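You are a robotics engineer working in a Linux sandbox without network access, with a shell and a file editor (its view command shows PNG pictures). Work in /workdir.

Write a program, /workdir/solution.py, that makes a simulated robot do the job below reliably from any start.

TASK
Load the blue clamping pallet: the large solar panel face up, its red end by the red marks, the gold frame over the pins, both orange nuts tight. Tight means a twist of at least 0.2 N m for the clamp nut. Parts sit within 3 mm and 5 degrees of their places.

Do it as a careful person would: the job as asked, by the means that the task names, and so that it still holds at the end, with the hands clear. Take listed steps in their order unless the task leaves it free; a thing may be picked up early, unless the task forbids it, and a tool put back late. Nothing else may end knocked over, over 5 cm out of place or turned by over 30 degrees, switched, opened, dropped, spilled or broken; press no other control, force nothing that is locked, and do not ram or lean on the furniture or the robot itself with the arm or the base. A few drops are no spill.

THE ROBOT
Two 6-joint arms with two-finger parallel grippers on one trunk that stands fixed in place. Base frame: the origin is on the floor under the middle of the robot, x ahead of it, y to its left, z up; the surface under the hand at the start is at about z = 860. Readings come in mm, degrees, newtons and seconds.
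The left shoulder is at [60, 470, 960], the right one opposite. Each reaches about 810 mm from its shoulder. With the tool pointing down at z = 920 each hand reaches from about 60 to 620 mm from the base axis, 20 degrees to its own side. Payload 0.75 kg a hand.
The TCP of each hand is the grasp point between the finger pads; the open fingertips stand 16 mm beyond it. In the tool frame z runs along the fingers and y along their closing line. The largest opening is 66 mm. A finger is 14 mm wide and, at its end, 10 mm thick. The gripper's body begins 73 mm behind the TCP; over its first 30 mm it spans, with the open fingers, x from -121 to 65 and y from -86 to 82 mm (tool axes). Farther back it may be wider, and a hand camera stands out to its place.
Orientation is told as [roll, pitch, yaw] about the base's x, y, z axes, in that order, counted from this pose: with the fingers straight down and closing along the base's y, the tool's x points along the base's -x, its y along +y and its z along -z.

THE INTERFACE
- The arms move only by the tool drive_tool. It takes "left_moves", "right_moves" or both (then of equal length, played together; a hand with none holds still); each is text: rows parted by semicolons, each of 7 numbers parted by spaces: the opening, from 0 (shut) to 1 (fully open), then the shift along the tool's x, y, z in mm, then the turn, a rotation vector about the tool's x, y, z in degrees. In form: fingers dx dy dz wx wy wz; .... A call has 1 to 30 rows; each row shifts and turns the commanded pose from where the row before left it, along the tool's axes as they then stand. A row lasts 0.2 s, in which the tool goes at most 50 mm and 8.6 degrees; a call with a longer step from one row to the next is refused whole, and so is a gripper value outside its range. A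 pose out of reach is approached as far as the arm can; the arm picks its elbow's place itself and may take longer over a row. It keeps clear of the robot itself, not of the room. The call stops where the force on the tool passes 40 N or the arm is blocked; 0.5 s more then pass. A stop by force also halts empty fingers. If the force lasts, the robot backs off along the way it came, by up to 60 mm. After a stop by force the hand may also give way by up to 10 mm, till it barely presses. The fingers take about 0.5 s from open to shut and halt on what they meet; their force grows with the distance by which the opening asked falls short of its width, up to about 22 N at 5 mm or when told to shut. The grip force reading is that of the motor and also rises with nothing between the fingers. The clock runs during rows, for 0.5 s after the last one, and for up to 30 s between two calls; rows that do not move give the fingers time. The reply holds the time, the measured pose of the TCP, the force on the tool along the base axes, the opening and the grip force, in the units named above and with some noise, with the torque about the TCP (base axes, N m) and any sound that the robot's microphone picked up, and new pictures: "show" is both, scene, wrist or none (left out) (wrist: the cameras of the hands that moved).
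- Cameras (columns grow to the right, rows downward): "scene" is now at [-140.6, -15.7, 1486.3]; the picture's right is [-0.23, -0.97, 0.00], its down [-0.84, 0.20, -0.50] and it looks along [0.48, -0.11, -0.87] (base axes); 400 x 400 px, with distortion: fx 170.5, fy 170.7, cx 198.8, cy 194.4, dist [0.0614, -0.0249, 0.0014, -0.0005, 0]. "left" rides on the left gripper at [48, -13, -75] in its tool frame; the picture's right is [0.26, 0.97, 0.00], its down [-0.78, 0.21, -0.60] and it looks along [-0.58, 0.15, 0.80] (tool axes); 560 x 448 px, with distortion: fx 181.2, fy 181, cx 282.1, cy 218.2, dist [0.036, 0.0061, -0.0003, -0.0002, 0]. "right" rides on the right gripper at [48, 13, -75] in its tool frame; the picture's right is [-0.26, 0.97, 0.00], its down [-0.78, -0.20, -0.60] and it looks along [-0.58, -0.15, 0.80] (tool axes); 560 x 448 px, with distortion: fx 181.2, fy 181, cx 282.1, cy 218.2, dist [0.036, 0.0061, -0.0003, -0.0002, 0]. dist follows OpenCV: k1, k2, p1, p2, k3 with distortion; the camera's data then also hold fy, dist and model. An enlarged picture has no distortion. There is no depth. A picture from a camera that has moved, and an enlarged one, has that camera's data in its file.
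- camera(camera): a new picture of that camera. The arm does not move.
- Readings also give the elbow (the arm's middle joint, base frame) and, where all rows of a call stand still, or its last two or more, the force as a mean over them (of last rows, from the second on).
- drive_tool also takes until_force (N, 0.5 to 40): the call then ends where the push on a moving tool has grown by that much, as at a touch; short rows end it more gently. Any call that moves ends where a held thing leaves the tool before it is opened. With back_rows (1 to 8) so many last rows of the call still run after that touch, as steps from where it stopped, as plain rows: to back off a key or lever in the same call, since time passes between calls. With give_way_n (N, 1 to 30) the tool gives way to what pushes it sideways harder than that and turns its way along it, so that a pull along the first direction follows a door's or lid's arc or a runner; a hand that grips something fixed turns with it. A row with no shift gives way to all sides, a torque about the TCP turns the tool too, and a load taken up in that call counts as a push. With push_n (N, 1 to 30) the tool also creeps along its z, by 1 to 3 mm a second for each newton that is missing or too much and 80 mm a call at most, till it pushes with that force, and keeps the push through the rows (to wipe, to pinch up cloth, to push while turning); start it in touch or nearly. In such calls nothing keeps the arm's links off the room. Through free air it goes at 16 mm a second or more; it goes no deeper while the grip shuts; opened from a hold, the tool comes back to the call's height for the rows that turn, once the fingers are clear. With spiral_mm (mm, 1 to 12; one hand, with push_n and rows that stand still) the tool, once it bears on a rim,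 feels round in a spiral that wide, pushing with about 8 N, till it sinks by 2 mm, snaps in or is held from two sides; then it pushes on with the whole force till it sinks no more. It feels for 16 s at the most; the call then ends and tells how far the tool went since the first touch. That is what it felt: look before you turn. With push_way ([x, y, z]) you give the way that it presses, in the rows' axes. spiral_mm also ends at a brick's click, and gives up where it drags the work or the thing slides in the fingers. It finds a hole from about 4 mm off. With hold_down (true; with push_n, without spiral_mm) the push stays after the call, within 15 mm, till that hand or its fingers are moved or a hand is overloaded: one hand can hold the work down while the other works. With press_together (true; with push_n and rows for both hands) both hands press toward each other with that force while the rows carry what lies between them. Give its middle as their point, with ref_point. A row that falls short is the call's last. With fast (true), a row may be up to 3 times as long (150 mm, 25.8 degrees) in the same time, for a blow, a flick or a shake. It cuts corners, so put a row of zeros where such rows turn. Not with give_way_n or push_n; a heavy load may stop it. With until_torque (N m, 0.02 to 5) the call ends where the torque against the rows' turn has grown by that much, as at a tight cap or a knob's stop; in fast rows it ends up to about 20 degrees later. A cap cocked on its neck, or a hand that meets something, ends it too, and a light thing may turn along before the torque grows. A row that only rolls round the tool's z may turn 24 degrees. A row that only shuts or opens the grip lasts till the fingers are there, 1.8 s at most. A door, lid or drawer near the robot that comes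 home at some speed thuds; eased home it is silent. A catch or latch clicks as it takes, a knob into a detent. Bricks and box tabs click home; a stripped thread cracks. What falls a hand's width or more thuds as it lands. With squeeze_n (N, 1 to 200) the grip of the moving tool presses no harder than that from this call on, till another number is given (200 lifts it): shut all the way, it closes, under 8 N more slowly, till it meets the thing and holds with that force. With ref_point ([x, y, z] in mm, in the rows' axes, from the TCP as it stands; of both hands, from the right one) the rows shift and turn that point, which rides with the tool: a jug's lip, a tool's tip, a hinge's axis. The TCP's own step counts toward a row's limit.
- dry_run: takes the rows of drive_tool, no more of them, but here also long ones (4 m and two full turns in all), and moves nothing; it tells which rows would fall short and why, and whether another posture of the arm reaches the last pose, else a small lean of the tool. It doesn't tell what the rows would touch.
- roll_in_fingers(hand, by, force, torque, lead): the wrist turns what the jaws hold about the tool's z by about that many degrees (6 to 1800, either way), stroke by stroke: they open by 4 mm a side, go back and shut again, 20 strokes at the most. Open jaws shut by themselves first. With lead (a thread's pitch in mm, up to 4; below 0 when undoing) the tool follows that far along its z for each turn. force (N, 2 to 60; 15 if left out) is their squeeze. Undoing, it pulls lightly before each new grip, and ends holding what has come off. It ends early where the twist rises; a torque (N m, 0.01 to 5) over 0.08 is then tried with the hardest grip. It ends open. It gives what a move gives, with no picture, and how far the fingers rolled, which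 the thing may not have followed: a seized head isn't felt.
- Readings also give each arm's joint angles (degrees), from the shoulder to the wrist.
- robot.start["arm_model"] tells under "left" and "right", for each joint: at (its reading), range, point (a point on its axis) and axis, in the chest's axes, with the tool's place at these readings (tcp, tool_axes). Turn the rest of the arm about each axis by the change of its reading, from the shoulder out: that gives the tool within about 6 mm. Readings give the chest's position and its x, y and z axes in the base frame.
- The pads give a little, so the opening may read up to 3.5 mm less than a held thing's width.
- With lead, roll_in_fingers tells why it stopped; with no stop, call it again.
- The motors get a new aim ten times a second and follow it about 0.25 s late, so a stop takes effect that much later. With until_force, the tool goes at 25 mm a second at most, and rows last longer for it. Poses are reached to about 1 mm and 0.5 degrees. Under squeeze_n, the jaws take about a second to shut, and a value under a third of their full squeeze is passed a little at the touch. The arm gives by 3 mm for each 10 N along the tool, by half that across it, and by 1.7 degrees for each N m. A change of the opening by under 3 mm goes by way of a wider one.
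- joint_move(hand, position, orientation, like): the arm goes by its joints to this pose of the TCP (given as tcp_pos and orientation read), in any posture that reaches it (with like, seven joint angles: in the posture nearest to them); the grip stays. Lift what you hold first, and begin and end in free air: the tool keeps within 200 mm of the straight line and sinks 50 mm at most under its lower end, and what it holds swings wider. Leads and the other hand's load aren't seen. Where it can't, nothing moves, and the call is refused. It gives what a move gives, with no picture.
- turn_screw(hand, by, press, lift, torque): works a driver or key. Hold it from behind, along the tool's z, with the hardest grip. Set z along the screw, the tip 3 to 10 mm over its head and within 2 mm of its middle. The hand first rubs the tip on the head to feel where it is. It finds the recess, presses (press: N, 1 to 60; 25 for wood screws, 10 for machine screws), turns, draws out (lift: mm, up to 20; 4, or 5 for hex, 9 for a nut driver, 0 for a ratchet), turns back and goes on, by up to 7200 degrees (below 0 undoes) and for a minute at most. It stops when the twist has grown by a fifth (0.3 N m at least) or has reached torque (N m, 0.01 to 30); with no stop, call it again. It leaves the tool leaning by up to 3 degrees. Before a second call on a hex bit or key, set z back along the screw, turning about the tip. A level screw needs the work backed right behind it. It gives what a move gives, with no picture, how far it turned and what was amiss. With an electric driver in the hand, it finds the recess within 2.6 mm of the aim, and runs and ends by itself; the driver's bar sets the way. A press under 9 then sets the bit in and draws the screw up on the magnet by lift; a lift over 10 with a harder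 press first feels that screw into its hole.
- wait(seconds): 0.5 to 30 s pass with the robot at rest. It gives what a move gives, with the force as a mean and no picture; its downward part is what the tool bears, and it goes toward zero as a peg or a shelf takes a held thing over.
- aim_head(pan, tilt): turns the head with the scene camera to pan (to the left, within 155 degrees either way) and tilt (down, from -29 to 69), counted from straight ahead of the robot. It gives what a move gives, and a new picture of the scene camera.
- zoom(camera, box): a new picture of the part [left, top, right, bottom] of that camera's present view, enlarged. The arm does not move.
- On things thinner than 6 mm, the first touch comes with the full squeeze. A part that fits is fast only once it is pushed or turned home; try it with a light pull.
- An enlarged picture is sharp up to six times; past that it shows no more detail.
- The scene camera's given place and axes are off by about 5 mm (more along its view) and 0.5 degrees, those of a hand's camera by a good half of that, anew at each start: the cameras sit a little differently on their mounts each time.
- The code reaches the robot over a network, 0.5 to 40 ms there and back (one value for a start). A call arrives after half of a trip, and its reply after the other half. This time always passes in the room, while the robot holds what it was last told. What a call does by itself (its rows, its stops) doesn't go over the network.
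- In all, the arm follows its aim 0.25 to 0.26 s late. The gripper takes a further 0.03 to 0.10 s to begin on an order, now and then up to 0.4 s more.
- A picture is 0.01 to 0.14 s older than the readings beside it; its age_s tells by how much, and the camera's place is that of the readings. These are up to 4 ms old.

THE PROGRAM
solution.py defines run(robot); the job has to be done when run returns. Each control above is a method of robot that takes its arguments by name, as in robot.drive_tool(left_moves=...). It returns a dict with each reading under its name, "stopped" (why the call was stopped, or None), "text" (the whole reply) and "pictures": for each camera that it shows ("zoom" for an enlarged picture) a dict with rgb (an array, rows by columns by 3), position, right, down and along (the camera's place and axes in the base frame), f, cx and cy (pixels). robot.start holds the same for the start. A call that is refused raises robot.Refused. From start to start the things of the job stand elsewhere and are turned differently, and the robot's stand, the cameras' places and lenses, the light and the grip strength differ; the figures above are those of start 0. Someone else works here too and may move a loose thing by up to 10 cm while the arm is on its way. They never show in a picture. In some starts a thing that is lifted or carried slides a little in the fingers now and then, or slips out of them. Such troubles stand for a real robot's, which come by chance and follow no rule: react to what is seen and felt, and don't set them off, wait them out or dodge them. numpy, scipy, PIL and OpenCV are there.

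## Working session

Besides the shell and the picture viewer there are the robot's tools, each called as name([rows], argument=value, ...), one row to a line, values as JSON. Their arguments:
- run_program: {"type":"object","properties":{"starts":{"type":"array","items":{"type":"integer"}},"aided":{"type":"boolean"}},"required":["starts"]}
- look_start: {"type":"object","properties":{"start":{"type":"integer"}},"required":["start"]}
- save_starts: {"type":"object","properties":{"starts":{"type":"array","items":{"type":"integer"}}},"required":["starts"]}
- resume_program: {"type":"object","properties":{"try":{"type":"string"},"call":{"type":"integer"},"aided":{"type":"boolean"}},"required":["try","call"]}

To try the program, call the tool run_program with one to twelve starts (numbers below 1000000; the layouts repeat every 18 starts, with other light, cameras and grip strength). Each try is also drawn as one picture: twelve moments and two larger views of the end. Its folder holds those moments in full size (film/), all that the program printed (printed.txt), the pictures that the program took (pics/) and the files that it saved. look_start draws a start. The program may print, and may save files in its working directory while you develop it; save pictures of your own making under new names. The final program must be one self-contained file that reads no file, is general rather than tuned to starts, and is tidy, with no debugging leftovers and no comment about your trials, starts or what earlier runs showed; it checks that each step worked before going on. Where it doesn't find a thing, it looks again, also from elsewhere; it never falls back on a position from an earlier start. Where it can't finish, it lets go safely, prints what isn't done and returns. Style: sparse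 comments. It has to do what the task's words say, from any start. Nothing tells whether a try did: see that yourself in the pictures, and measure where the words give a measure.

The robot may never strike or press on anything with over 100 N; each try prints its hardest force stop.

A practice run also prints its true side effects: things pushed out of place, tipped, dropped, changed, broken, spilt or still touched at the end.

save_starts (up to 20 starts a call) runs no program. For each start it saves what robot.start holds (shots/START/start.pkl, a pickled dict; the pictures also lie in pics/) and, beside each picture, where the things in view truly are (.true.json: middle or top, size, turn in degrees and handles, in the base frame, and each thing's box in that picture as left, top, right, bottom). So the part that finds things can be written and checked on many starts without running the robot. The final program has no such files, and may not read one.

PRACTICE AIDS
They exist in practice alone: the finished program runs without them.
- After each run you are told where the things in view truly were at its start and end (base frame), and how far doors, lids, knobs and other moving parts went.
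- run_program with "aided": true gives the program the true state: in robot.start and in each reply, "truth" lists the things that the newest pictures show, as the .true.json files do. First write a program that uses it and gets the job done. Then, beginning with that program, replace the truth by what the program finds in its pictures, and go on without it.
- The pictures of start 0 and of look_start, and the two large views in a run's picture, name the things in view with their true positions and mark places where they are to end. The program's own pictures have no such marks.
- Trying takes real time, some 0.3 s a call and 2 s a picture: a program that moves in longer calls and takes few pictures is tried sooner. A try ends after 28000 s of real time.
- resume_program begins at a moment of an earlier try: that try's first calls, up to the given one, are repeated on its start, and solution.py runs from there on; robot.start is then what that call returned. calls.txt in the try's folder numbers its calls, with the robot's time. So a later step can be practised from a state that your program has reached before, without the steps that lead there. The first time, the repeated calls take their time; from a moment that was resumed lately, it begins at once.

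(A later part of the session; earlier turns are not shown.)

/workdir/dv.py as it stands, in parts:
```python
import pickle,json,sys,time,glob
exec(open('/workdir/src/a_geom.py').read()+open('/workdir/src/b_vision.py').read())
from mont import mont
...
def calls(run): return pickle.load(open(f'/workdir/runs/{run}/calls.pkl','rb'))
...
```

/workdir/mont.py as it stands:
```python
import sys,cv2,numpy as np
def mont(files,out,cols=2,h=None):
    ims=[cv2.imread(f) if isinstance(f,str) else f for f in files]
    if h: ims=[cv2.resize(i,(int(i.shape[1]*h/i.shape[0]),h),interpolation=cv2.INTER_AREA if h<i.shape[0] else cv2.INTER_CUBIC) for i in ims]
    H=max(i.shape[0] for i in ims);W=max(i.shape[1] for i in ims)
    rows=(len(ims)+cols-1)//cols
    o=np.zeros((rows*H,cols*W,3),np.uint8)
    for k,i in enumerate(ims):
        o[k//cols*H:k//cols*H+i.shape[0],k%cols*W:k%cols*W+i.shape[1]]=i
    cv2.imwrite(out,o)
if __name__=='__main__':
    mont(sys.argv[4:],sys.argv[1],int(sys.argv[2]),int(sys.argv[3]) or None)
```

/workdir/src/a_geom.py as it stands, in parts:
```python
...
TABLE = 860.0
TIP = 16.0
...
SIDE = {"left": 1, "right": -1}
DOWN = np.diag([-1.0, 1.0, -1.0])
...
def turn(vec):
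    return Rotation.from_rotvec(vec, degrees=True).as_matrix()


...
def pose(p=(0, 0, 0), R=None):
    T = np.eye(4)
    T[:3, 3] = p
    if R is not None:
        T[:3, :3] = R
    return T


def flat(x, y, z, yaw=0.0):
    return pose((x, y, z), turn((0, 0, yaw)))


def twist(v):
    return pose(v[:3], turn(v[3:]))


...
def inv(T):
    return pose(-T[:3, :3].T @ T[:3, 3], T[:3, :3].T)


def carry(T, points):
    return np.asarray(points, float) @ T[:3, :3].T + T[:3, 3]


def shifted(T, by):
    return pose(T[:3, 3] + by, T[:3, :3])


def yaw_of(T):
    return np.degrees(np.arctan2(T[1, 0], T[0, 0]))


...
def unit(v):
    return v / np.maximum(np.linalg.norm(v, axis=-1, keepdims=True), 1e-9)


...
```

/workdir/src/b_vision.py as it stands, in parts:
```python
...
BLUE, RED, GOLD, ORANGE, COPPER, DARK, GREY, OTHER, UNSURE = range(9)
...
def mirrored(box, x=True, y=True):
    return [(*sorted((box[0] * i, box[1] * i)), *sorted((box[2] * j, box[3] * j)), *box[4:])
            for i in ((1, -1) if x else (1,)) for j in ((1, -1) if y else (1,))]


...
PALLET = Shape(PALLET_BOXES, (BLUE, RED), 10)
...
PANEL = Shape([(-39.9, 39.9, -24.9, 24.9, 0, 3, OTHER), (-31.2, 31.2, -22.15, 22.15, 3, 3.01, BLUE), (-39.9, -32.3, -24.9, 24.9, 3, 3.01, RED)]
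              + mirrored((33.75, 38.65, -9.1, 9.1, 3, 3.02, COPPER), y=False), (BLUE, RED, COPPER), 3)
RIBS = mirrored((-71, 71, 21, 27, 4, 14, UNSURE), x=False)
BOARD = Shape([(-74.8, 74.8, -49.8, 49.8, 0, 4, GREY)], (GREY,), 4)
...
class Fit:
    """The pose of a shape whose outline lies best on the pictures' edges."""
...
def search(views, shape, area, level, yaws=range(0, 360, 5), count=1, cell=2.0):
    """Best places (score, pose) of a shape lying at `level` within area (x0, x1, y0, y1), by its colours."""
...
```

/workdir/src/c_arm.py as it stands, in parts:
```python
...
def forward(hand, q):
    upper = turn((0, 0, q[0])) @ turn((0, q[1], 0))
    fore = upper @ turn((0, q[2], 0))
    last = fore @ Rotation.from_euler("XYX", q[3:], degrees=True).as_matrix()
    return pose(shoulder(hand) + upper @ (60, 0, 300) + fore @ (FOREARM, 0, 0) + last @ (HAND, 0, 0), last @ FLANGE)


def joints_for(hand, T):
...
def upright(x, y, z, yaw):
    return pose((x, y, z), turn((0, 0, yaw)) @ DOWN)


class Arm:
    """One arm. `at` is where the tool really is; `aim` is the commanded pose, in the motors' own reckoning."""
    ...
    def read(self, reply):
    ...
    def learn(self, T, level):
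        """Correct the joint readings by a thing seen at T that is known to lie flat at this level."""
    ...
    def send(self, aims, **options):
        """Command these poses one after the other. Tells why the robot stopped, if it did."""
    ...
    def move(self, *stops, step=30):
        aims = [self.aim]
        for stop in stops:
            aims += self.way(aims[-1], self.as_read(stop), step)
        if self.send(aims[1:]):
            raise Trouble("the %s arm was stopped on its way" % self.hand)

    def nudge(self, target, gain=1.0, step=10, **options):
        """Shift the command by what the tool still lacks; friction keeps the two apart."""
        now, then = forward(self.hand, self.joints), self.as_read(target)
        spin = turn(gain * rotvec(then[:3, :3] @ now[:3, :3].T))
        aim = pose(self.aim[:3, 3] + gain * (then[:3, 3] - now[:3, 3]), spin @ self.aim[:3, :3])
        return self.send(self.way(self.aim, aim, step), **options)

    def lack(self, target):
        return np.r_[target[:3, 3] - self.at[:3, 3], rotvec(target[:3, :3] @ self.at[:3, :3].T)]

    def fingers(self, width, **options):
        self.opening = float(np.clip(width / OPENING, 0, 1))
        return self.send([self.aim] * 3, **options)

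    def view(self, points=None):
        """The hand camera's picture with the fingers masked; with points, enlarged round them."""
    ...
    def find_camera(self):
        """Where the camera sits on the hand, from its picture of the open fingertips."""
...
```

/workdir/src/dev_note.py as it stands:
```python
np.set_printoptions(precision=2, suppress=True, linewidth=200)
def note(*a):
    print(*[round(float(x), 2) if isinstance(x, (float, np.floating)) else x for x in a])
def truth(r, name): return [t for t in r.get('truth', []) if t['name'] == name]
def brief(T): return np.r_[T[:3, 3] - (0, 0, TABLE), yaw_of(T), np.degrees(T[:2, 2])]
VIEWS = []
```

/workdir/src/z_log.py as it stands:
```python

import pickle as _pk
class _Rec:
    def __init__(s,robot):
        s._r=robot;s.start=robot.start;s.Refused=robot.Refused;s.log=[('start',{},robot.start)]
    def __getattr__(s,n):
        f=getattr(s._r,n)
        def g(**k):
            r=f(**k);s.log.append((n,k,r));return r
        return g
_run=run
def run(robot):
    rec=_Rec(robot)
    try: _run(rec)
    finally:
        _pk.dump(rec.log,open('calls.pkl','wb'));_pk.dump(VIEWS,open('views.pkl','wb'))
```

View /workdir/tmp/m.png

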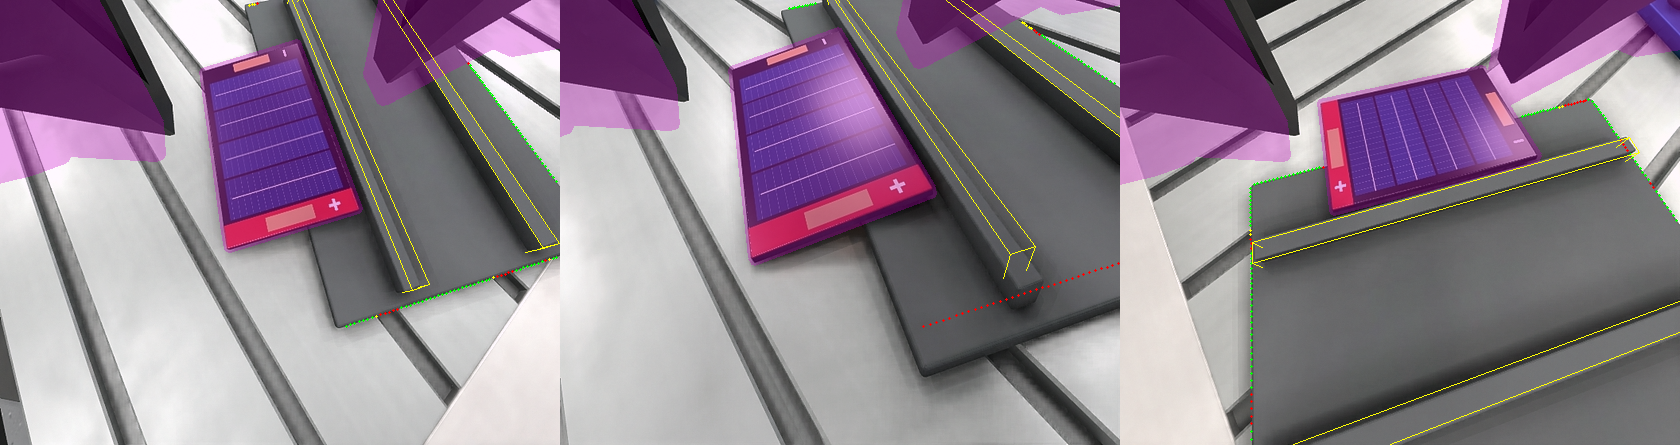

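```bash
cd /workdir && cat > lay.py <<'E'
exec(open('dv.py').read())
from scipy.optimize import minimize
def layout(s):
    T={}
    for c in ['scene','left','right']:
        for t in json.load(open(f'shots/{s}/pics/000_{c}.true.json'))['things']: T.setdefault(t['name'],{})[tuple(t['centre'])]=t
    return {k:list(v.values()) for k,v in T.items()}
def height(p):
    x,y=np.abs(p[:,0]),np.abs(p[:,1])
    return np.where((x<70)&(y>22)&(y<28),14,np.where((x<75)&(y<50),4,0))
G=np.array([(x,y,0) for x in np.linspace(-40,40,81) for y in np.linspace(-25,25,51)])
def panel_in_board(L):
    p=L['large solar panel'][0];b=L['ribbed parts board'][0];B=flat(*b['centre'][:2],860,b['yaw'])
    P=inv(B)@flat(*p['centre'],p['yaw']);best=None
    for a in range(0,360,3):
        R=turn(p['tilt']*np.array([np.cos(np.radians(a)),np.sin(np.radians(a)),0]));T=pose(P[:3,3],R@P[:3,:3]);T=pose(P[:3,3],turn((0,0,yaw_of(P)-yaw_of(T)))@T[:3,:3])@pose((0,0,-1.5))
        q=carry(T,G);d=(height(q)-q[:,2]).max()
        if best is None or d<best[0]: best=(d,T)
    return B,shifted(best[1],(0,0,best[0])),best[0]
if __name__=='__main__':
  ims=[]
  for s in range(18):
    L=layout(s)
    if 'ribbed parts board' not in L: continue
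    B,T,d=panel_in_board(L)
    out=[]
    for x in (-30,-20,-10,0,10,20,30):
        deep=[]
        for sd in (1,-1):
            f=np.array([(x+a,sd*b,0) for a in np.linspace(-8,8,9) for b in np.linspace(25,38,14)]);q=carry(T,f)
            deep.append(3-(height(q)-q[:,2]).max())
        out.append(min(deep))
    print(s,np.r_[T[:3,3],yaw_of(T),np.degrees(T[2,:2])].round(0),round(d,1),'bite',np.array(out).round(1))
E
python3 lay.py
```

```text
0 [-52. -28.  14.  10.   4.  21.] 0.4 bite [0.6 1.2 1.9 2.5 3.2 3.8 4.1]
1 [  34.  -39.   11. -168.   -4.  -18.] 0.1 bite [ 3.1  2.4  1.7  1.   0.3 -0.3 -1. ]
2 [-17.  90.   2. 103.  -3.   0.] -0.4 bite [2.9 5.7 5.2 4.7 4.1 3.6 3.1]
3 [ 41. -22.  14. 153.  -6.  11.] 0.5 bite [ 9.   6.6  5.6  4.6  3.5 -7.5 -8.3]
4 [ -5. -47.  10.  67.  11.   5.] 0.6 bite [2.7 4.7 6.6 3.1 3.1 3.4 3. ]
5 [ -16.  -52.    8. -168.   -3.  -14.] 0.4 bite [3.1 2.6 2.1 1.6 1.1 0.6 0.1]
6 [-45.  13.  14. 136.   0.   0.] 0.5 bite [ 3.  3.  3.  3. 13. 13. 13.]
7 [  3. 111.   0.  -3.   0.   0.] 0.5 bite [3. 3. 3. 3. 3. 3. 3.]
8 [-33. -55.   8. 166.   3. -13.] 0.2 bite [0.4 1.  1.5 2.1 2.6 3.1 3.4]
9 [-46. -51.   9. -78. -12.   2.] -0.4 bite [3.5 2.9 2.9 8.1 7.2 5.2 3.1]
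10 [ 46. 117.   0. 175.   0.   0.] 0.5 bite [3. 3. 3. 3. 3. 3. 3.]
11 [  35.  -73.    3. -146.   -2.   -4.] -0.7 bite [-5.3 -5.1  3.4  3.1  2.8  2.5  2.2]
12 [ -1. -81.   3. -65.  -4.   0.] 0.3 bite [3.4 3.1 3.1 5.2 4.5 3.8 3.1]
13 [ 16. -16.  14.  35.   0.   0.] 0.5 bite [13. 13. 13. 13.  3.  3.  3.]
14 [ 11.  73.   3. -16.   1.  -5.] 0.1 bite [ 1.9  2.   2.1  2.2  2.3  2.4 -4.8]
15 [  5. -56.   4. 180.   0.  -9.] -0.6 bite [-2.7 -2.7 -2.7 -2.7 -2.7 -2.7 -2.7]
16 [-31.  61.   8. -33.   5.  -9.] 0.4 bite [1.  2.  3.  3.6 3.5 3.4 3.4]
```

```bash
cd /workdir && python3 - <<'E'
s=open('src/b_vision.py').read()
s=s.replace("RIBS = mirrored((-71, 71, 21, 27, 4, 14, UNSURE), x=False)","RIBS = mirrored((-70, 70, 22, 28, 4, 14, UNSURE), x=False)")
open('src/b_vision.py','w').write(s)
E
cat > src/exp.py <<'E'
def lean_pose(p, yaw, lean, roll=0):
    return pose(p, turn((0, 0, yaw)) @ turn((0, -lean, 0)) @ turn((roll, 0, 0)) @ DOWN) @ pose((0, 0, -TIP))
def run(robot):
    arms = {h: Arm(robot, h) for h in SIDE}
    arms["left"].move(upright(300, 440, 1080, -20))
    a = arms["right"]
    t = truth(robot.start, "large solar panel")[0]
    p = truth(robot.start, "clamping pallet")[0]
    P = flat(*p["centre"][:2], TABLE, p["yaw"])
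    a.move(upright(360, -250, 1080, 20)); a.find_camera()
    def cal(P, first=False):
        if first:
            v = a.view(); sc, T = search([v], PALLET, (P[0, 3] - 40, P[0, 3] + 40, P[1, 3] - 40, P[1, 3] + 40), TABLE)[0]
            P = Fit([v], PALLET, T).T
        f = Fit([a.view(carry(P, PALLET.corners))], PALLET, P)
        T = a.learn(f.T, TABLE); print("pallet", round(f.share, 2), brief(f.T), a.offsets); return T
    a.move(upright(P[0, 3] - 20, P[1, 3] - 30, 980, 60)); P = cal(P, True)
    def touch(stop=14, step=1.5):
        out = []
        for k in range(35):
            a.send([shifted(a.aim, (0, 0, -step))])
            out.append((carry(a.at, (0, 0, TIP))[2] - TABLE, a.force[2]))
            if k > 3 and a.force[2] > stop: break
        print(" ".join("%.1f/%.0f" % o for o in out[-5:]))
    for roll in (0, 20, -20):
        T = lean_pose(carry(P, (-10, 0, 40)), yaw_of(P), 0, roll)
        a.move(shifted(T, (0, 0, 20)), T); a.fingers(6); P = cal(P)
        T = lean_pose(carry(P, (-10, 0, 32)), yaw_of(P), 0, roll)
        for _ in range(7): print("   ", a.lack(T)); a.nudge(T)
        touch(); P = cal(P); note("roll", roll, a.width, carry(inv(P) @ a.at, (0, 0, TIP)), np.degrees((inv(P) @ a.at)[:2, 2]))
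        a.move(shifted(a.at, (0, 0, 30)))
    a.fingers(66); a.move(upright(*t["centre"][:2], 950, t["yaw"]))
    def panel():
        v = a.view(); sc, T = search([v], PANEL, (260, 420, -360, -200), TABLE + 5)[0]; T = Fit([v], PANEL, T, (15, 15, 15, 12, 12, 8)).T
        f = Fit([a.view(carry(T, PANEL.corners))], PANEL, T, (15, 15, 15, 12, 12, 8)); note("panel", f.share, brief(f.T)); return f.T
    S = panel(); a.fingers(0)
    T = S @ lean_pose((0, 0, 13), 0, 0)
    a.move(T)
    for _ in range(3): a.nudge(T)
    touch(10, 1)
    way = unit(S[:3, 2] * (1, 1, 0))
    for k in range(10):
        a.send([shifted(a.aim, 2.5 * way - (0, 0, 0.3))]); note(a.at[:3, 3], a.force)
    a.move(shifted(a.at, (0, 0, 60))); a.fingers(66); panel()
E
cat src/a_geom.py src/b_vision.py src/c_arm.py src/dev_note.py src/exp.py src/z_log.py > solution.py
```

```text
(no output)
```

run_program(starts=[15], aided=true)

```text
start 15: the program ran to its end; ended at 101 s after 134 calls; force stops 0; side effects: none; picture: runs/013_start15/film.png
truly, at the start (base frame, mm): clamping pallet middle [401.0, -69.0, 878.0], turned 64.0 degrees; large solar panel middle [340.0, -280.0, 866.0], turned 66.0 degrees; clamp frame middle [386.0, 104.0, 864.0], turned 14.0 degrees; clamp nut middle [265.0, 230.0, 867.0], turned 162.0 degrees; clamp nut middle [455.0, 251.0, 867.0], turned 51.0 degrees; belt switch middle [575.0, 155.0, 924.0], turned to 50.0 degrees (shut 0.0, open 100.0); stopper switch middle [575.0, 100.0, 924.0], turned to 0.0 degrees (shut 0.0, open 90.0); clamp switch middle [575.0, 45.0, 924.0], turned to 0.0 degrees (shut 0.0, open 90.0); emergency stop button middle [575.0, -130.0, 939.0], slid to 0.0 (shut 0.0, open 8.0); main switch middle [575.0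, -65.0, 923.0], turned to 90.0 degrees (shut 0.0, open 90.0); ribbed parts board middle [393.0, -298.0, 867.0], turned -114.0 degrees; reset button middle [575.0, -10.0, 917.0], slid to -0.0 (shut 0.0, open 4.0); wiping sponge middle [550.0, -222.0, 871.0]; ink pad middle [553.0, -300.0, 865.0], turned -90.0 degrees
truly, at the end (base frame, mm): clamping pallet middle [402.0, -68.0, 878.0], turned 64.0 degrees; large solar panel middle [322.0, -271.0, 861.0], turned 65.0 degrees; clamp frame middle [386.0, 104.0, 864.0], turned 14.0 degrees; clamp nut middle [265.0, 230.0, 867.0], turned 162.0 degrees; clamp nut middle [455.0, 251.0, 867.0], turned 51.0 degrees; ribbed parts board middle [392.0, -298.0, 867.0], turned -114.0 degrees; wiping sponge middle [550.0, -222.0, 871.0]; ink pad middle [553.0, -300.0, 865.0], turned -90.0 degrees; rubber stamp middle [555.0, -362.0, 890.0], turned -2.0 degrees; emergency stop button middle [575.0, -130.0, 939.0], slid to 0.0 (shut 0.0, open 8.0); main switch middle [575.0, -65.0, 923.0], turned to 90.0 degrees (shut 0.0, open 90.0); reset button middle [575.0, -10.0, 917.0], slid to -0.0 (shut 0.0, open 4.0); pass bin middle [680.0, -315.0, 877.0], turned -90.0 degrees; antistatic brush middle [692.0, -222.0, 869.0], turned 10.0 degrees; clamp switch middle [575.0, 45.0, 924.0], turned to 0.0 degrees (shut 0.0, open 90.0); belt switch middle [575.0, 155.0, 924.0], turned to 50.0 degrees (shut 0.0, open 100.0)
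truly, parts that move: belt switch turns from 0 (shut) to 100 (open) degrees: 50 at the start, 50 to 50 on the way, 50 at the end; stopper switch turns from 0 (shut) to 90 (open) degrees: 0 at the start, 0 to 0 on the way, 0 at the end; clamp switch turns from 0 (shut) to 90 (open) degrees: 0 at the start, 0 to 0 on the way, 0 at the end; emergency stop button slides from 0 (shut) to 8 (open) mm: 0 at the start, 0 to 0 on the way, 0 at the end; main switch turns from 0 (shut) to 90 (open) degrees: 90 at the start, 90 to 90 on the way, 90 at the end; reset button slides from 0 (shut) to 4 (open) mm: -0 at the start, -0 to -0 on the way, -0 at the end
camera right [ 53.13  16.89 -74.7 ] 0.73
pallet 0.9 [410.89 -79.88  -5.28  63.22  -1.99   3.94] [-0.   -0.36 -0.31  4.02 -0.98  0.  ]
pallet 0.98 [399.54 -58.28  -0.06  63.09  -0.3   -0.06] [ 0.01 -0.37 -0.31  4.11 -0.86 -0.01]
    [ -1.71   0.59 -14.48  -0.61   0.1    0.23]
    [ 0.24 -1.17 -3.43 -0.19  0.14 -0.12]
    [ 0.26 -0.6   0.74  0.18 -0.04 -0.14]
    [ 0.26 -0.6   0.74  0.18 -0.04 -0.14]
    [ 1.06  0.36  5.36  0.26 -0.11  0.16]
    [ 1.99  0.95  5.35  0.43 -0.37  0.18]
    [ 0.39  1.87  4.21  0.5  -0.44  0.18]
20.5/4 20.5/4 19.5/9 19.0/11 19.0/15
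pallet 0.97 [398.44 -58.29  -0.46  63.07  -0.03   0.09] [ 0.01 -0.45 -0.2   4.14 -0.9  -0.01]
roll 0 6.4 [-6.64 -2.17 19.47] [ 1.51 -0.05]
pallet 0.97 [397.84 -57.81   1.14  63.18   0.03   0.29] [ 0.   -0.24 -0.48  4.13 -0.88 -0.06]
    [ -0.78   0.11 -13.95  -0.62   0.46   0.03]
    [-0.36  0.51  0.2  -0.18  0.04  0.33]
    [ 0.76  1.98  4.14  0.47 -0.55  0.15]
    [ 0.72  1.16  4.22  0.42 -0.38 -0.15]
    [-0.15 -0.89  0.8   0.09 -0.03 -0.22]
    [-0.15 -0.89  0.8   0.09 -0.03 -0.22]
    [-0.24 -0.96  2.93  0.12  0.01  0.13]
23.9/10 24.4/12 23.4/13 24.2/13 23.8/14
pallet 0.92 [399.14 -56.67   0.29  63.12  -0.09   0.31] [ 0.   -0.16 -0.59  4.18 -0.87 -0.11]
roll 20 5.3 [-9.96 -0.06 23.48] [ 0.89 19.86]
pallet 0.81 [399.35 -57.12  -0.84  63.21  -0.08  -0.86] [ 0.01 -0.15 -0.67  4.06 -0.66 -0.36]
    [ 0.08 -0.87 -3.91  0.86 -0.8  -0.03]
    [-0.02  0.91  4.85  0.75 -0.37  0.15]
    [0.01 0.06 3.98 0.34 0.04 0.07]
    [ 0.42 -0.47  1.5  -0.02  0.03  0.12]
    [ 0.88 -1.6  -2.69 -0.52  0.01 -0.3 ]
    [ 0.23 -0.26 -2.1  -0.24  0.28 -0.12]
    [ 0.18  0.27 -1.7  -0.17  0.34  0.04]
22.4/8 22.5/11 22.6/12 22.6/14 22.7/18
pallet 0.87 [400.27 -57.41  -0.31  63.46  -0.15  -0.59] [ 0.01 -0.15 -0.68  4.01 -0.55 -0.51]
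roll -20 5.5 [-8.3  -1.08 23.15] [  1.   -20.15]
panel 0.99 [ 342.88 -269.12    5.27   65.39   -8.8     3.93]
9.7/5 9.2/5 8.5/5 8.6/9 8.1/11
[ 338.8  -265.56  883.99] [ 2.   0.2 10.5]
[ 338.49 -264.94  884.08] [ 7.7  2.8 11.9]
[ 337.56 -264.01  883.74] [ 6.5  1.9 12.9]
[ 336.27 -262.59  883.4 ] [ 9.5  3.4 14.8]
[ 334.57 -260.84  882.96] [10.2  3.  13.9]
[ 331.88 -260.07  882.81] [10.8  4.2 13. ]
[ 329.99 -258.88  882.57] [10.7  4.5 13.2]
[ 328.19 -257.61  882.92] [10.4  4.  14.8]
[ 325.98 -256.81  882.07] [10.5  4.3 15.3]
[ 324.12 -255.32  882.21] [11.7  4.2 14. ]
panel 0.79 [ 323.35 -260.91    0.38   65.03   -0.43    0.21]
```

```bash
cd /workdir
cat > lag.py <<'E'
exec(open('dv.py').read())
def lags(run,h):
    log=calls(run);s=-SIDE[h]
    J=lambda r:np.array(r[h+'_joint angles'])[[0,1,3,4,5,6]]*(s,1,1,s,1,s)-(0,0,90,0,0,0)
    aim=forward(h,J(log[0][2]));out=[]
    for i,(n,k,r) in enumerate(log[1:]):
        if h+'_joint angles' not in r: continue
        rows=k.get(h+'_moves','')
        for row in rows.split(';') if rows else []: aim=aim@twist(np.array(row.split(),float)[1:])
        if r['stopped']: aim=forward(h,J(r))
        out.append(dict(i=i+1,t=r['clock'],n=len(rows.split(';')) if rows else 0,q=J(r),c=joints_for(h,aim),aim=aim,at=forward(h,J(r)),f=np.array(r[h+'_ft_force'])))
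    return out
if __name__=='__main__':
    o=lags(sys.argv[1],sys.argv[2]);a,b=int(sys.argv[3]),int(sys.argv[4])
    np.set_printoptions(precision=1,formatter={'float':'{:5.1f}'.format})
    for p,d in zip(o[a-1:b],o[a:b]): print('%3d %5.1f %2d'%(d['i'],d['t'],d['n']),'dc',d['c']-p['c'],'dq',d['q']-p['q'],'lag',d['c']-d['q'],(d['aim']-d['at'])[:3,3],d['f'])
E
python3 lag.py 013_start15 right 2 38
```

```text
  4   6.6  7 dc [ 12.9  24.9 -16.9  -0.0  -8.0 -27.1] dq [ 12.6  22.9 -15.9   0.0  -8.0 -27.2] lag [  0.3   1.0  -1.0  -0.3  -0.0   0.0] [  1.3   4.2  -3.2] [ -9.7 -12.3  -4.3]
  7   8.3  3 dc [  1.1   9.6  -3.4  -4.0  -4.6  -1.9] dq [  1.1  10.0  -4.9  -3.8  -4.2  -1.8] lag [  0.4   0.6   0.6  -0.5  -0.4  -0.1] [ -2.0  -0.1  -8.3] [  3.2   3.3   5.1]
  8   9.8  3 dc [  0.0   0.0   0.0   0.0   0.0   0.0] dq [  0.1   0.1   0.4  -0.3  -0.4  -0.2] lag [  0.3   0.5   0.2  -0.2  -0.0   0.1] [ -1.9   0.2  -5.3] [  0.8   1.3   3.2]
 10  10.8  2 dc [  0.3   0.9   1.2  -0.3  -1.6   0.1] dq [  0.4   0.7   0.9  -0.3  -1.3   0.1] lag [  0.2   0.7   0.5  -0.2  -0.3   0.2] [ -1.7  -1.0  -8.8] [  3.0   3.3   5.6]
 11  11.6  1 dc [ -0.1   0.2   0.4  -0.0  -0.3   0.0] dq [  0.0   0.4   0.1  -0.1  -0.1   0.0] lag [  0.1   0.5   0.7  -0.1  -0.5   0.2] [ -1.4  -1.6  -8.0] [  1.2   2.6   4.3]
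 12  12.2  1 dc [ -0.1  -0.2   0.3   0.1  -0.2   0.0] dq [  0.0   0.0   0.0   0.0   0.0   0.0] lag [ -0.0   0.2   1.0  -0.1  -0.7   0.2] [ -1.2  -2.2  -7.3] [  1.5   2.7   3.2]
 13  12.9  1 dc [ -0.1  -0.2   0.3   0.1  -0.2   0.0] dq [  0.0   0.0   0.9   0.0  -0.8   0.3] lag [ -0.1  -0.0   0.4   0.0  -0.1  -0.1] [ -0.1  -1.8  -2.0] [  5.2   6.7   4.4]
 14  13.7  1 dc [ -0.1  -0.2  -0.6   0.1   0.6  -0.3] dq [  0.0   0.0   0.0   0.1   0.3   0.0] lag [ -0.2  -0.2  -0.2   0.0   0.2  -0.3] [  1.9  -0.9   3.3] [ -5.0  -5.6  -2.2]
 15  14.4  1 dc [ -0.1  -0.2  -0.6  -0.0   0.3  -0.3] dq [ -0.2   0.1  -0.4   0.0   0.4  -0.2] lag [ -0.1  -0.6  -0.4  -0.0   0.1  -0.4] [  2.3   1.1   7.4] [ -7.0  -6.8  -4.1]
 16  15.1  1 dc [  0.1  -0.3  -0.2  -0.0  -0.1  -0.1] dq [  0.0   0.0  -0.3   0.2   0.0  -0.6] lag [ -0.0  -0.9  -0.4  -0.2  -0.0   0.1] [  2.4   1.5  10.1] [ -6.3  -5.1  -4.8]
 17  15.8  1 dc [ -0.0   0.1   0.2  -0.0  -0.2   0.0] dq [  0.0  -0.1   0.0   0.0   0.0   0.0] lag [ -0.0  -0.7  -0.2  -0.2  -0.3   0.1] [  2.3   1.4   7.7] [ -4.1  -5.1  -2.8]
 18  16.5  1 dc [ -0.0   0.1   0.2  -0.0  -0.2   0.0] dq [  0.0   0.0   0.0   0.0   0.0   0.0] lag [ -0.0  -0.7  -0.0  -0.2  -0.5   0.1] [  2.3   1.4   6.2] [ -2.5  -3.7  -1.4]
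 19  17.2  1 dc [ -0.0   0.1   0.2  -0.0  -0.2   0.0] dq [  0.0   0.0   0.0   0.0  -0.4   0.0] lag [ -0.0  -0.6   0.1  -0.2  -0.4   0.2] [  1.5   0.3   4.8] [  3.0   4.2   0.9]
 20  17.9  1 dc [ -0.0   0.1   0.2  -0.0  -0.2   0.0] dq [  0.0   0.0   0.0   0.0  -0.3   0.0] lag [ -0.0  -0.5   0.3  -0.2  -0.3   0.2] [  0.8  -0.5   3.3] [  5.7   8.0   3.0]
 21  18.6  1 dc [ -0.0   0.1   0.2  -0.0  -0.2   0.0] dq [  0.0   0.0   0.0   0.0  -0.2   0.0] lag [ -0.0  -0.5   0.5  -0.2  -0.3   0.2] [  0.4  -1.0   1.8] [  5.6   7.9   3.0]
 22  19.3  1 dc [ -0.0   0.1   0.2  -0.0  -0.2   0.0] dq [ -0.1   0.0   0.1   0.0  -0.1   0.0] lag [  0.1  -0.4   0.5  -0.2  -0.5   0.2] [ -0.2  -0.3   0.8] [  4.3   4.8   2.9]
 23  20.0  1 dc [ -0.0   0.1   0.2  -0.0  -0.2   0.0] dq [  0.0   0.0   0.4   0.0  -0.4   0.0] lag [  0.1  -0.3   0.3  -0.2  -0.3   0.2] [  0.0  -0.0   1.4] [  6.7   8.5   3.1]
 24  20.7  1 dc [ -0.0   0.1   0.2  -0.0  -0.2   0.0] dq [  0.0   0.0   0.2   0.0  -0.2   0.0] lag [  0.1  -0.2   0.3  -0.2  -0.3   0.3] [  0.2   0.1   0.9] [  5.9   7.7   2.3]
 25  21.4  1 dc [ -0.0   0.1   0.2  -0.0  -0.2   0.0] dq [  0.0   0.0   0.0   0.0  -0.1   0.0] lag [  0.1  -0.2   0.4  -0.2  -0.5   0.3] [ -0.0  -0.1  -0.6] [  3.7   5.0   2.8]
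 26  22.1  1 dc [ -0.0   0.1   0.2  -0.0  -0.2   0.0] dq [  0.0   0.0   0.0   0.0  -0.2   0.0] lag [  0.1  -0.1   0.6  -0.2  -0.5   0.3] [ -0.5  -0.7  -2.1] [  5.5   5.7   3.9]
 27  22.8  1 dc [ -0.0   0.1   0.2  -0.0  -0.2   0.0] dq [  0.0   0.0   0.2   0.0  -0.3   0.0] lag [  0.1  -0.0   0.5  -0.3  -0.4   0.3] [ -0.5  -0.8  -2.6] [  4.4   5.0   3.8]
 28  23.5  1 dc [ -0.0   0.1   0.2  -0.0  -0.2   0.0] dq [  0.0   0.0   0.3   0.0  -0.3   0.0] lag [  0.1   0.1   0.4  -0.3  -0.4   0.3] [ -0.3  -0.5  -2.5] [  4.1   6.6   3.6]
 29  24.2  1 dc [ -0.0   0.1   0.2  -0.0  -0.2   0.0] dq [  0.0   0.0   0.3   0.0  -0.3   0.0] lag [  0.1   0.1   0.3  -0.3  -0.3   0.3] [ -0.1  -0.3  -2.5] [  3.9   5.3   3.6]
 30  24.9  1 dc [ -0.0   0.1   0.1  -0.0  -0.2   0.0] dq [  0.0   0.0   0.0   0.0  -0.2   0.0] lag [  0.1   0.2   0.4  -0.3  -0.3   0.4] [ -0.5  -0.8  -4.0] [  2.9   3.3   3.4]
 31  25.6  1 dc [ -0.0   0.1   0.1  -0.0  -0.2   0.0] dq [  0.0   0.0   0.3   0.0  -0.2   0.0] lag [  0.1   0.3   0.3  -0.3  -0.4   0.4] [ -0.1  -0.3  -4.0] [  3.1   4.5   3.4]
 32  26.3  1 dc [ -0.0   0.1   0.1  -0.0  -0.2   0.0] dq [  0.0   0.0   0.1   0.0  -0.2   0.0] lag [  0.1   0.4   0.3  -0.3  -0.4   0.4] [ -0.2  -0.5  -5.0] [  0.3   0.9   3.5]
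 33  27.0  1 dc [ -0.0   0.1   0.1  -0.0  -0.2   0.0] dq [  0.0   0.0   0.0   0.0  -0.1   0.0] lag [  0.1   0.5   0.4  -0.3  -0.5   0.4] [ -0.4  -0.7  -6.5] [  0.1   0.6   3.9]
 34  27.7  1 dc [ -0.0   0.1   0.1  -0.0  -0.2   0.0] dq [  0.0   0.0   0.2   0.0  -0.3   0.0] lag [  0.1   0.6   0.4  -0.3  -0.4   0.4] [ -0.5  -0.8  -6.9] [  2.8   3.0   8.9]
 35  28.4  1 dc [ -0.0   0.1   0.1  -0.0  -0.2   0.0] dq [  0.0   0.0   0.1   0.0  -0.1   0.0] lag [  0.1   0.6   0.4  -0.3  -0.6   0.4] [ -0.4  -0.7  -7.9] [  3.7   4.5  10.6]
 36  29.1  1 dc [ -0.0   0.1   0.1  -0.0  -0.2   0.0] dq [  0.0   0.0   0.0   0.0   0.0   0.0] lag [  0.1   0.7   0.6  -0.3  -0.8   0.5] [ -0.4  -0.7  -9.4] [  5.2   5.0  14.7]
 38  30.2  2 dc [ -0.1  -2.0  -4.1   0.3   5.6  -0.4] dq [  0.0   0.1  -2.6   0.0   4.3   0.0] lag [  0.0  -1.4  -0.9  -0.0   0.5   0.0] [  2.2   2.6  17.5] [ -3.2  -3.1  -6.1]
 39  31.5  4 dc [ -7.4   6.5  -7.4  18.5   9.5  -8.3] dq [ -7.4   4.5  -8.7  18.5  10.4  -8.3] lag [  0.0   0.6   0.4  -0.0  -0.4   0.0] [ -0.8  -0.5  -7.7] [  3.3   3.3   5.4]
 40  32.6  3 dc [  0.0   0.0   0.0   0.0   0.0   0.0] dq [  0.0   0.0   0.1   0.1  -0.1   0.0] lag [  0.0   0.6   0.3  -0.1  -0.3   0.0] [ -0.6  -0.7  -7.2] [  2.4   3.1   4.0]
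 42  33.7  2 dc [  0.1   1.1   0.7  -0.1  -1.0  -0.2] dq [  0.0   0.8   1.3   0.0  -1.5  -0.2] lag [  0.2   0.9  -0.3  -0.3   0.2   0.0] [ -0.9  -0.2  -7.0] [  2.8   2.9   5.2]
 43  34.4  1 dc [  0.1   0.2  -0.5  -0.1   0.4  -0.1] dq [  0.0   0.5  -0.1  -0.1   0.5   0.0] lag [  0.3   0.7  -0.7  -0.3   0.2  -0.1] [ -0.0   1.9  -2.9] [-14.7 -13.4  -2.5]
 44  35.1  1 dc [  0.1  -0.3  -0.4  -0.0  -0.1  -0.1] dq [  0.1   0.1  -0.2  -0.1   0.0  -0.2] lag [  0.3   0.3  -0.8  -0.2   0.1   0.1] [  0.7   3.1   1.2] [-11.8 -11.1  -3.0]
```

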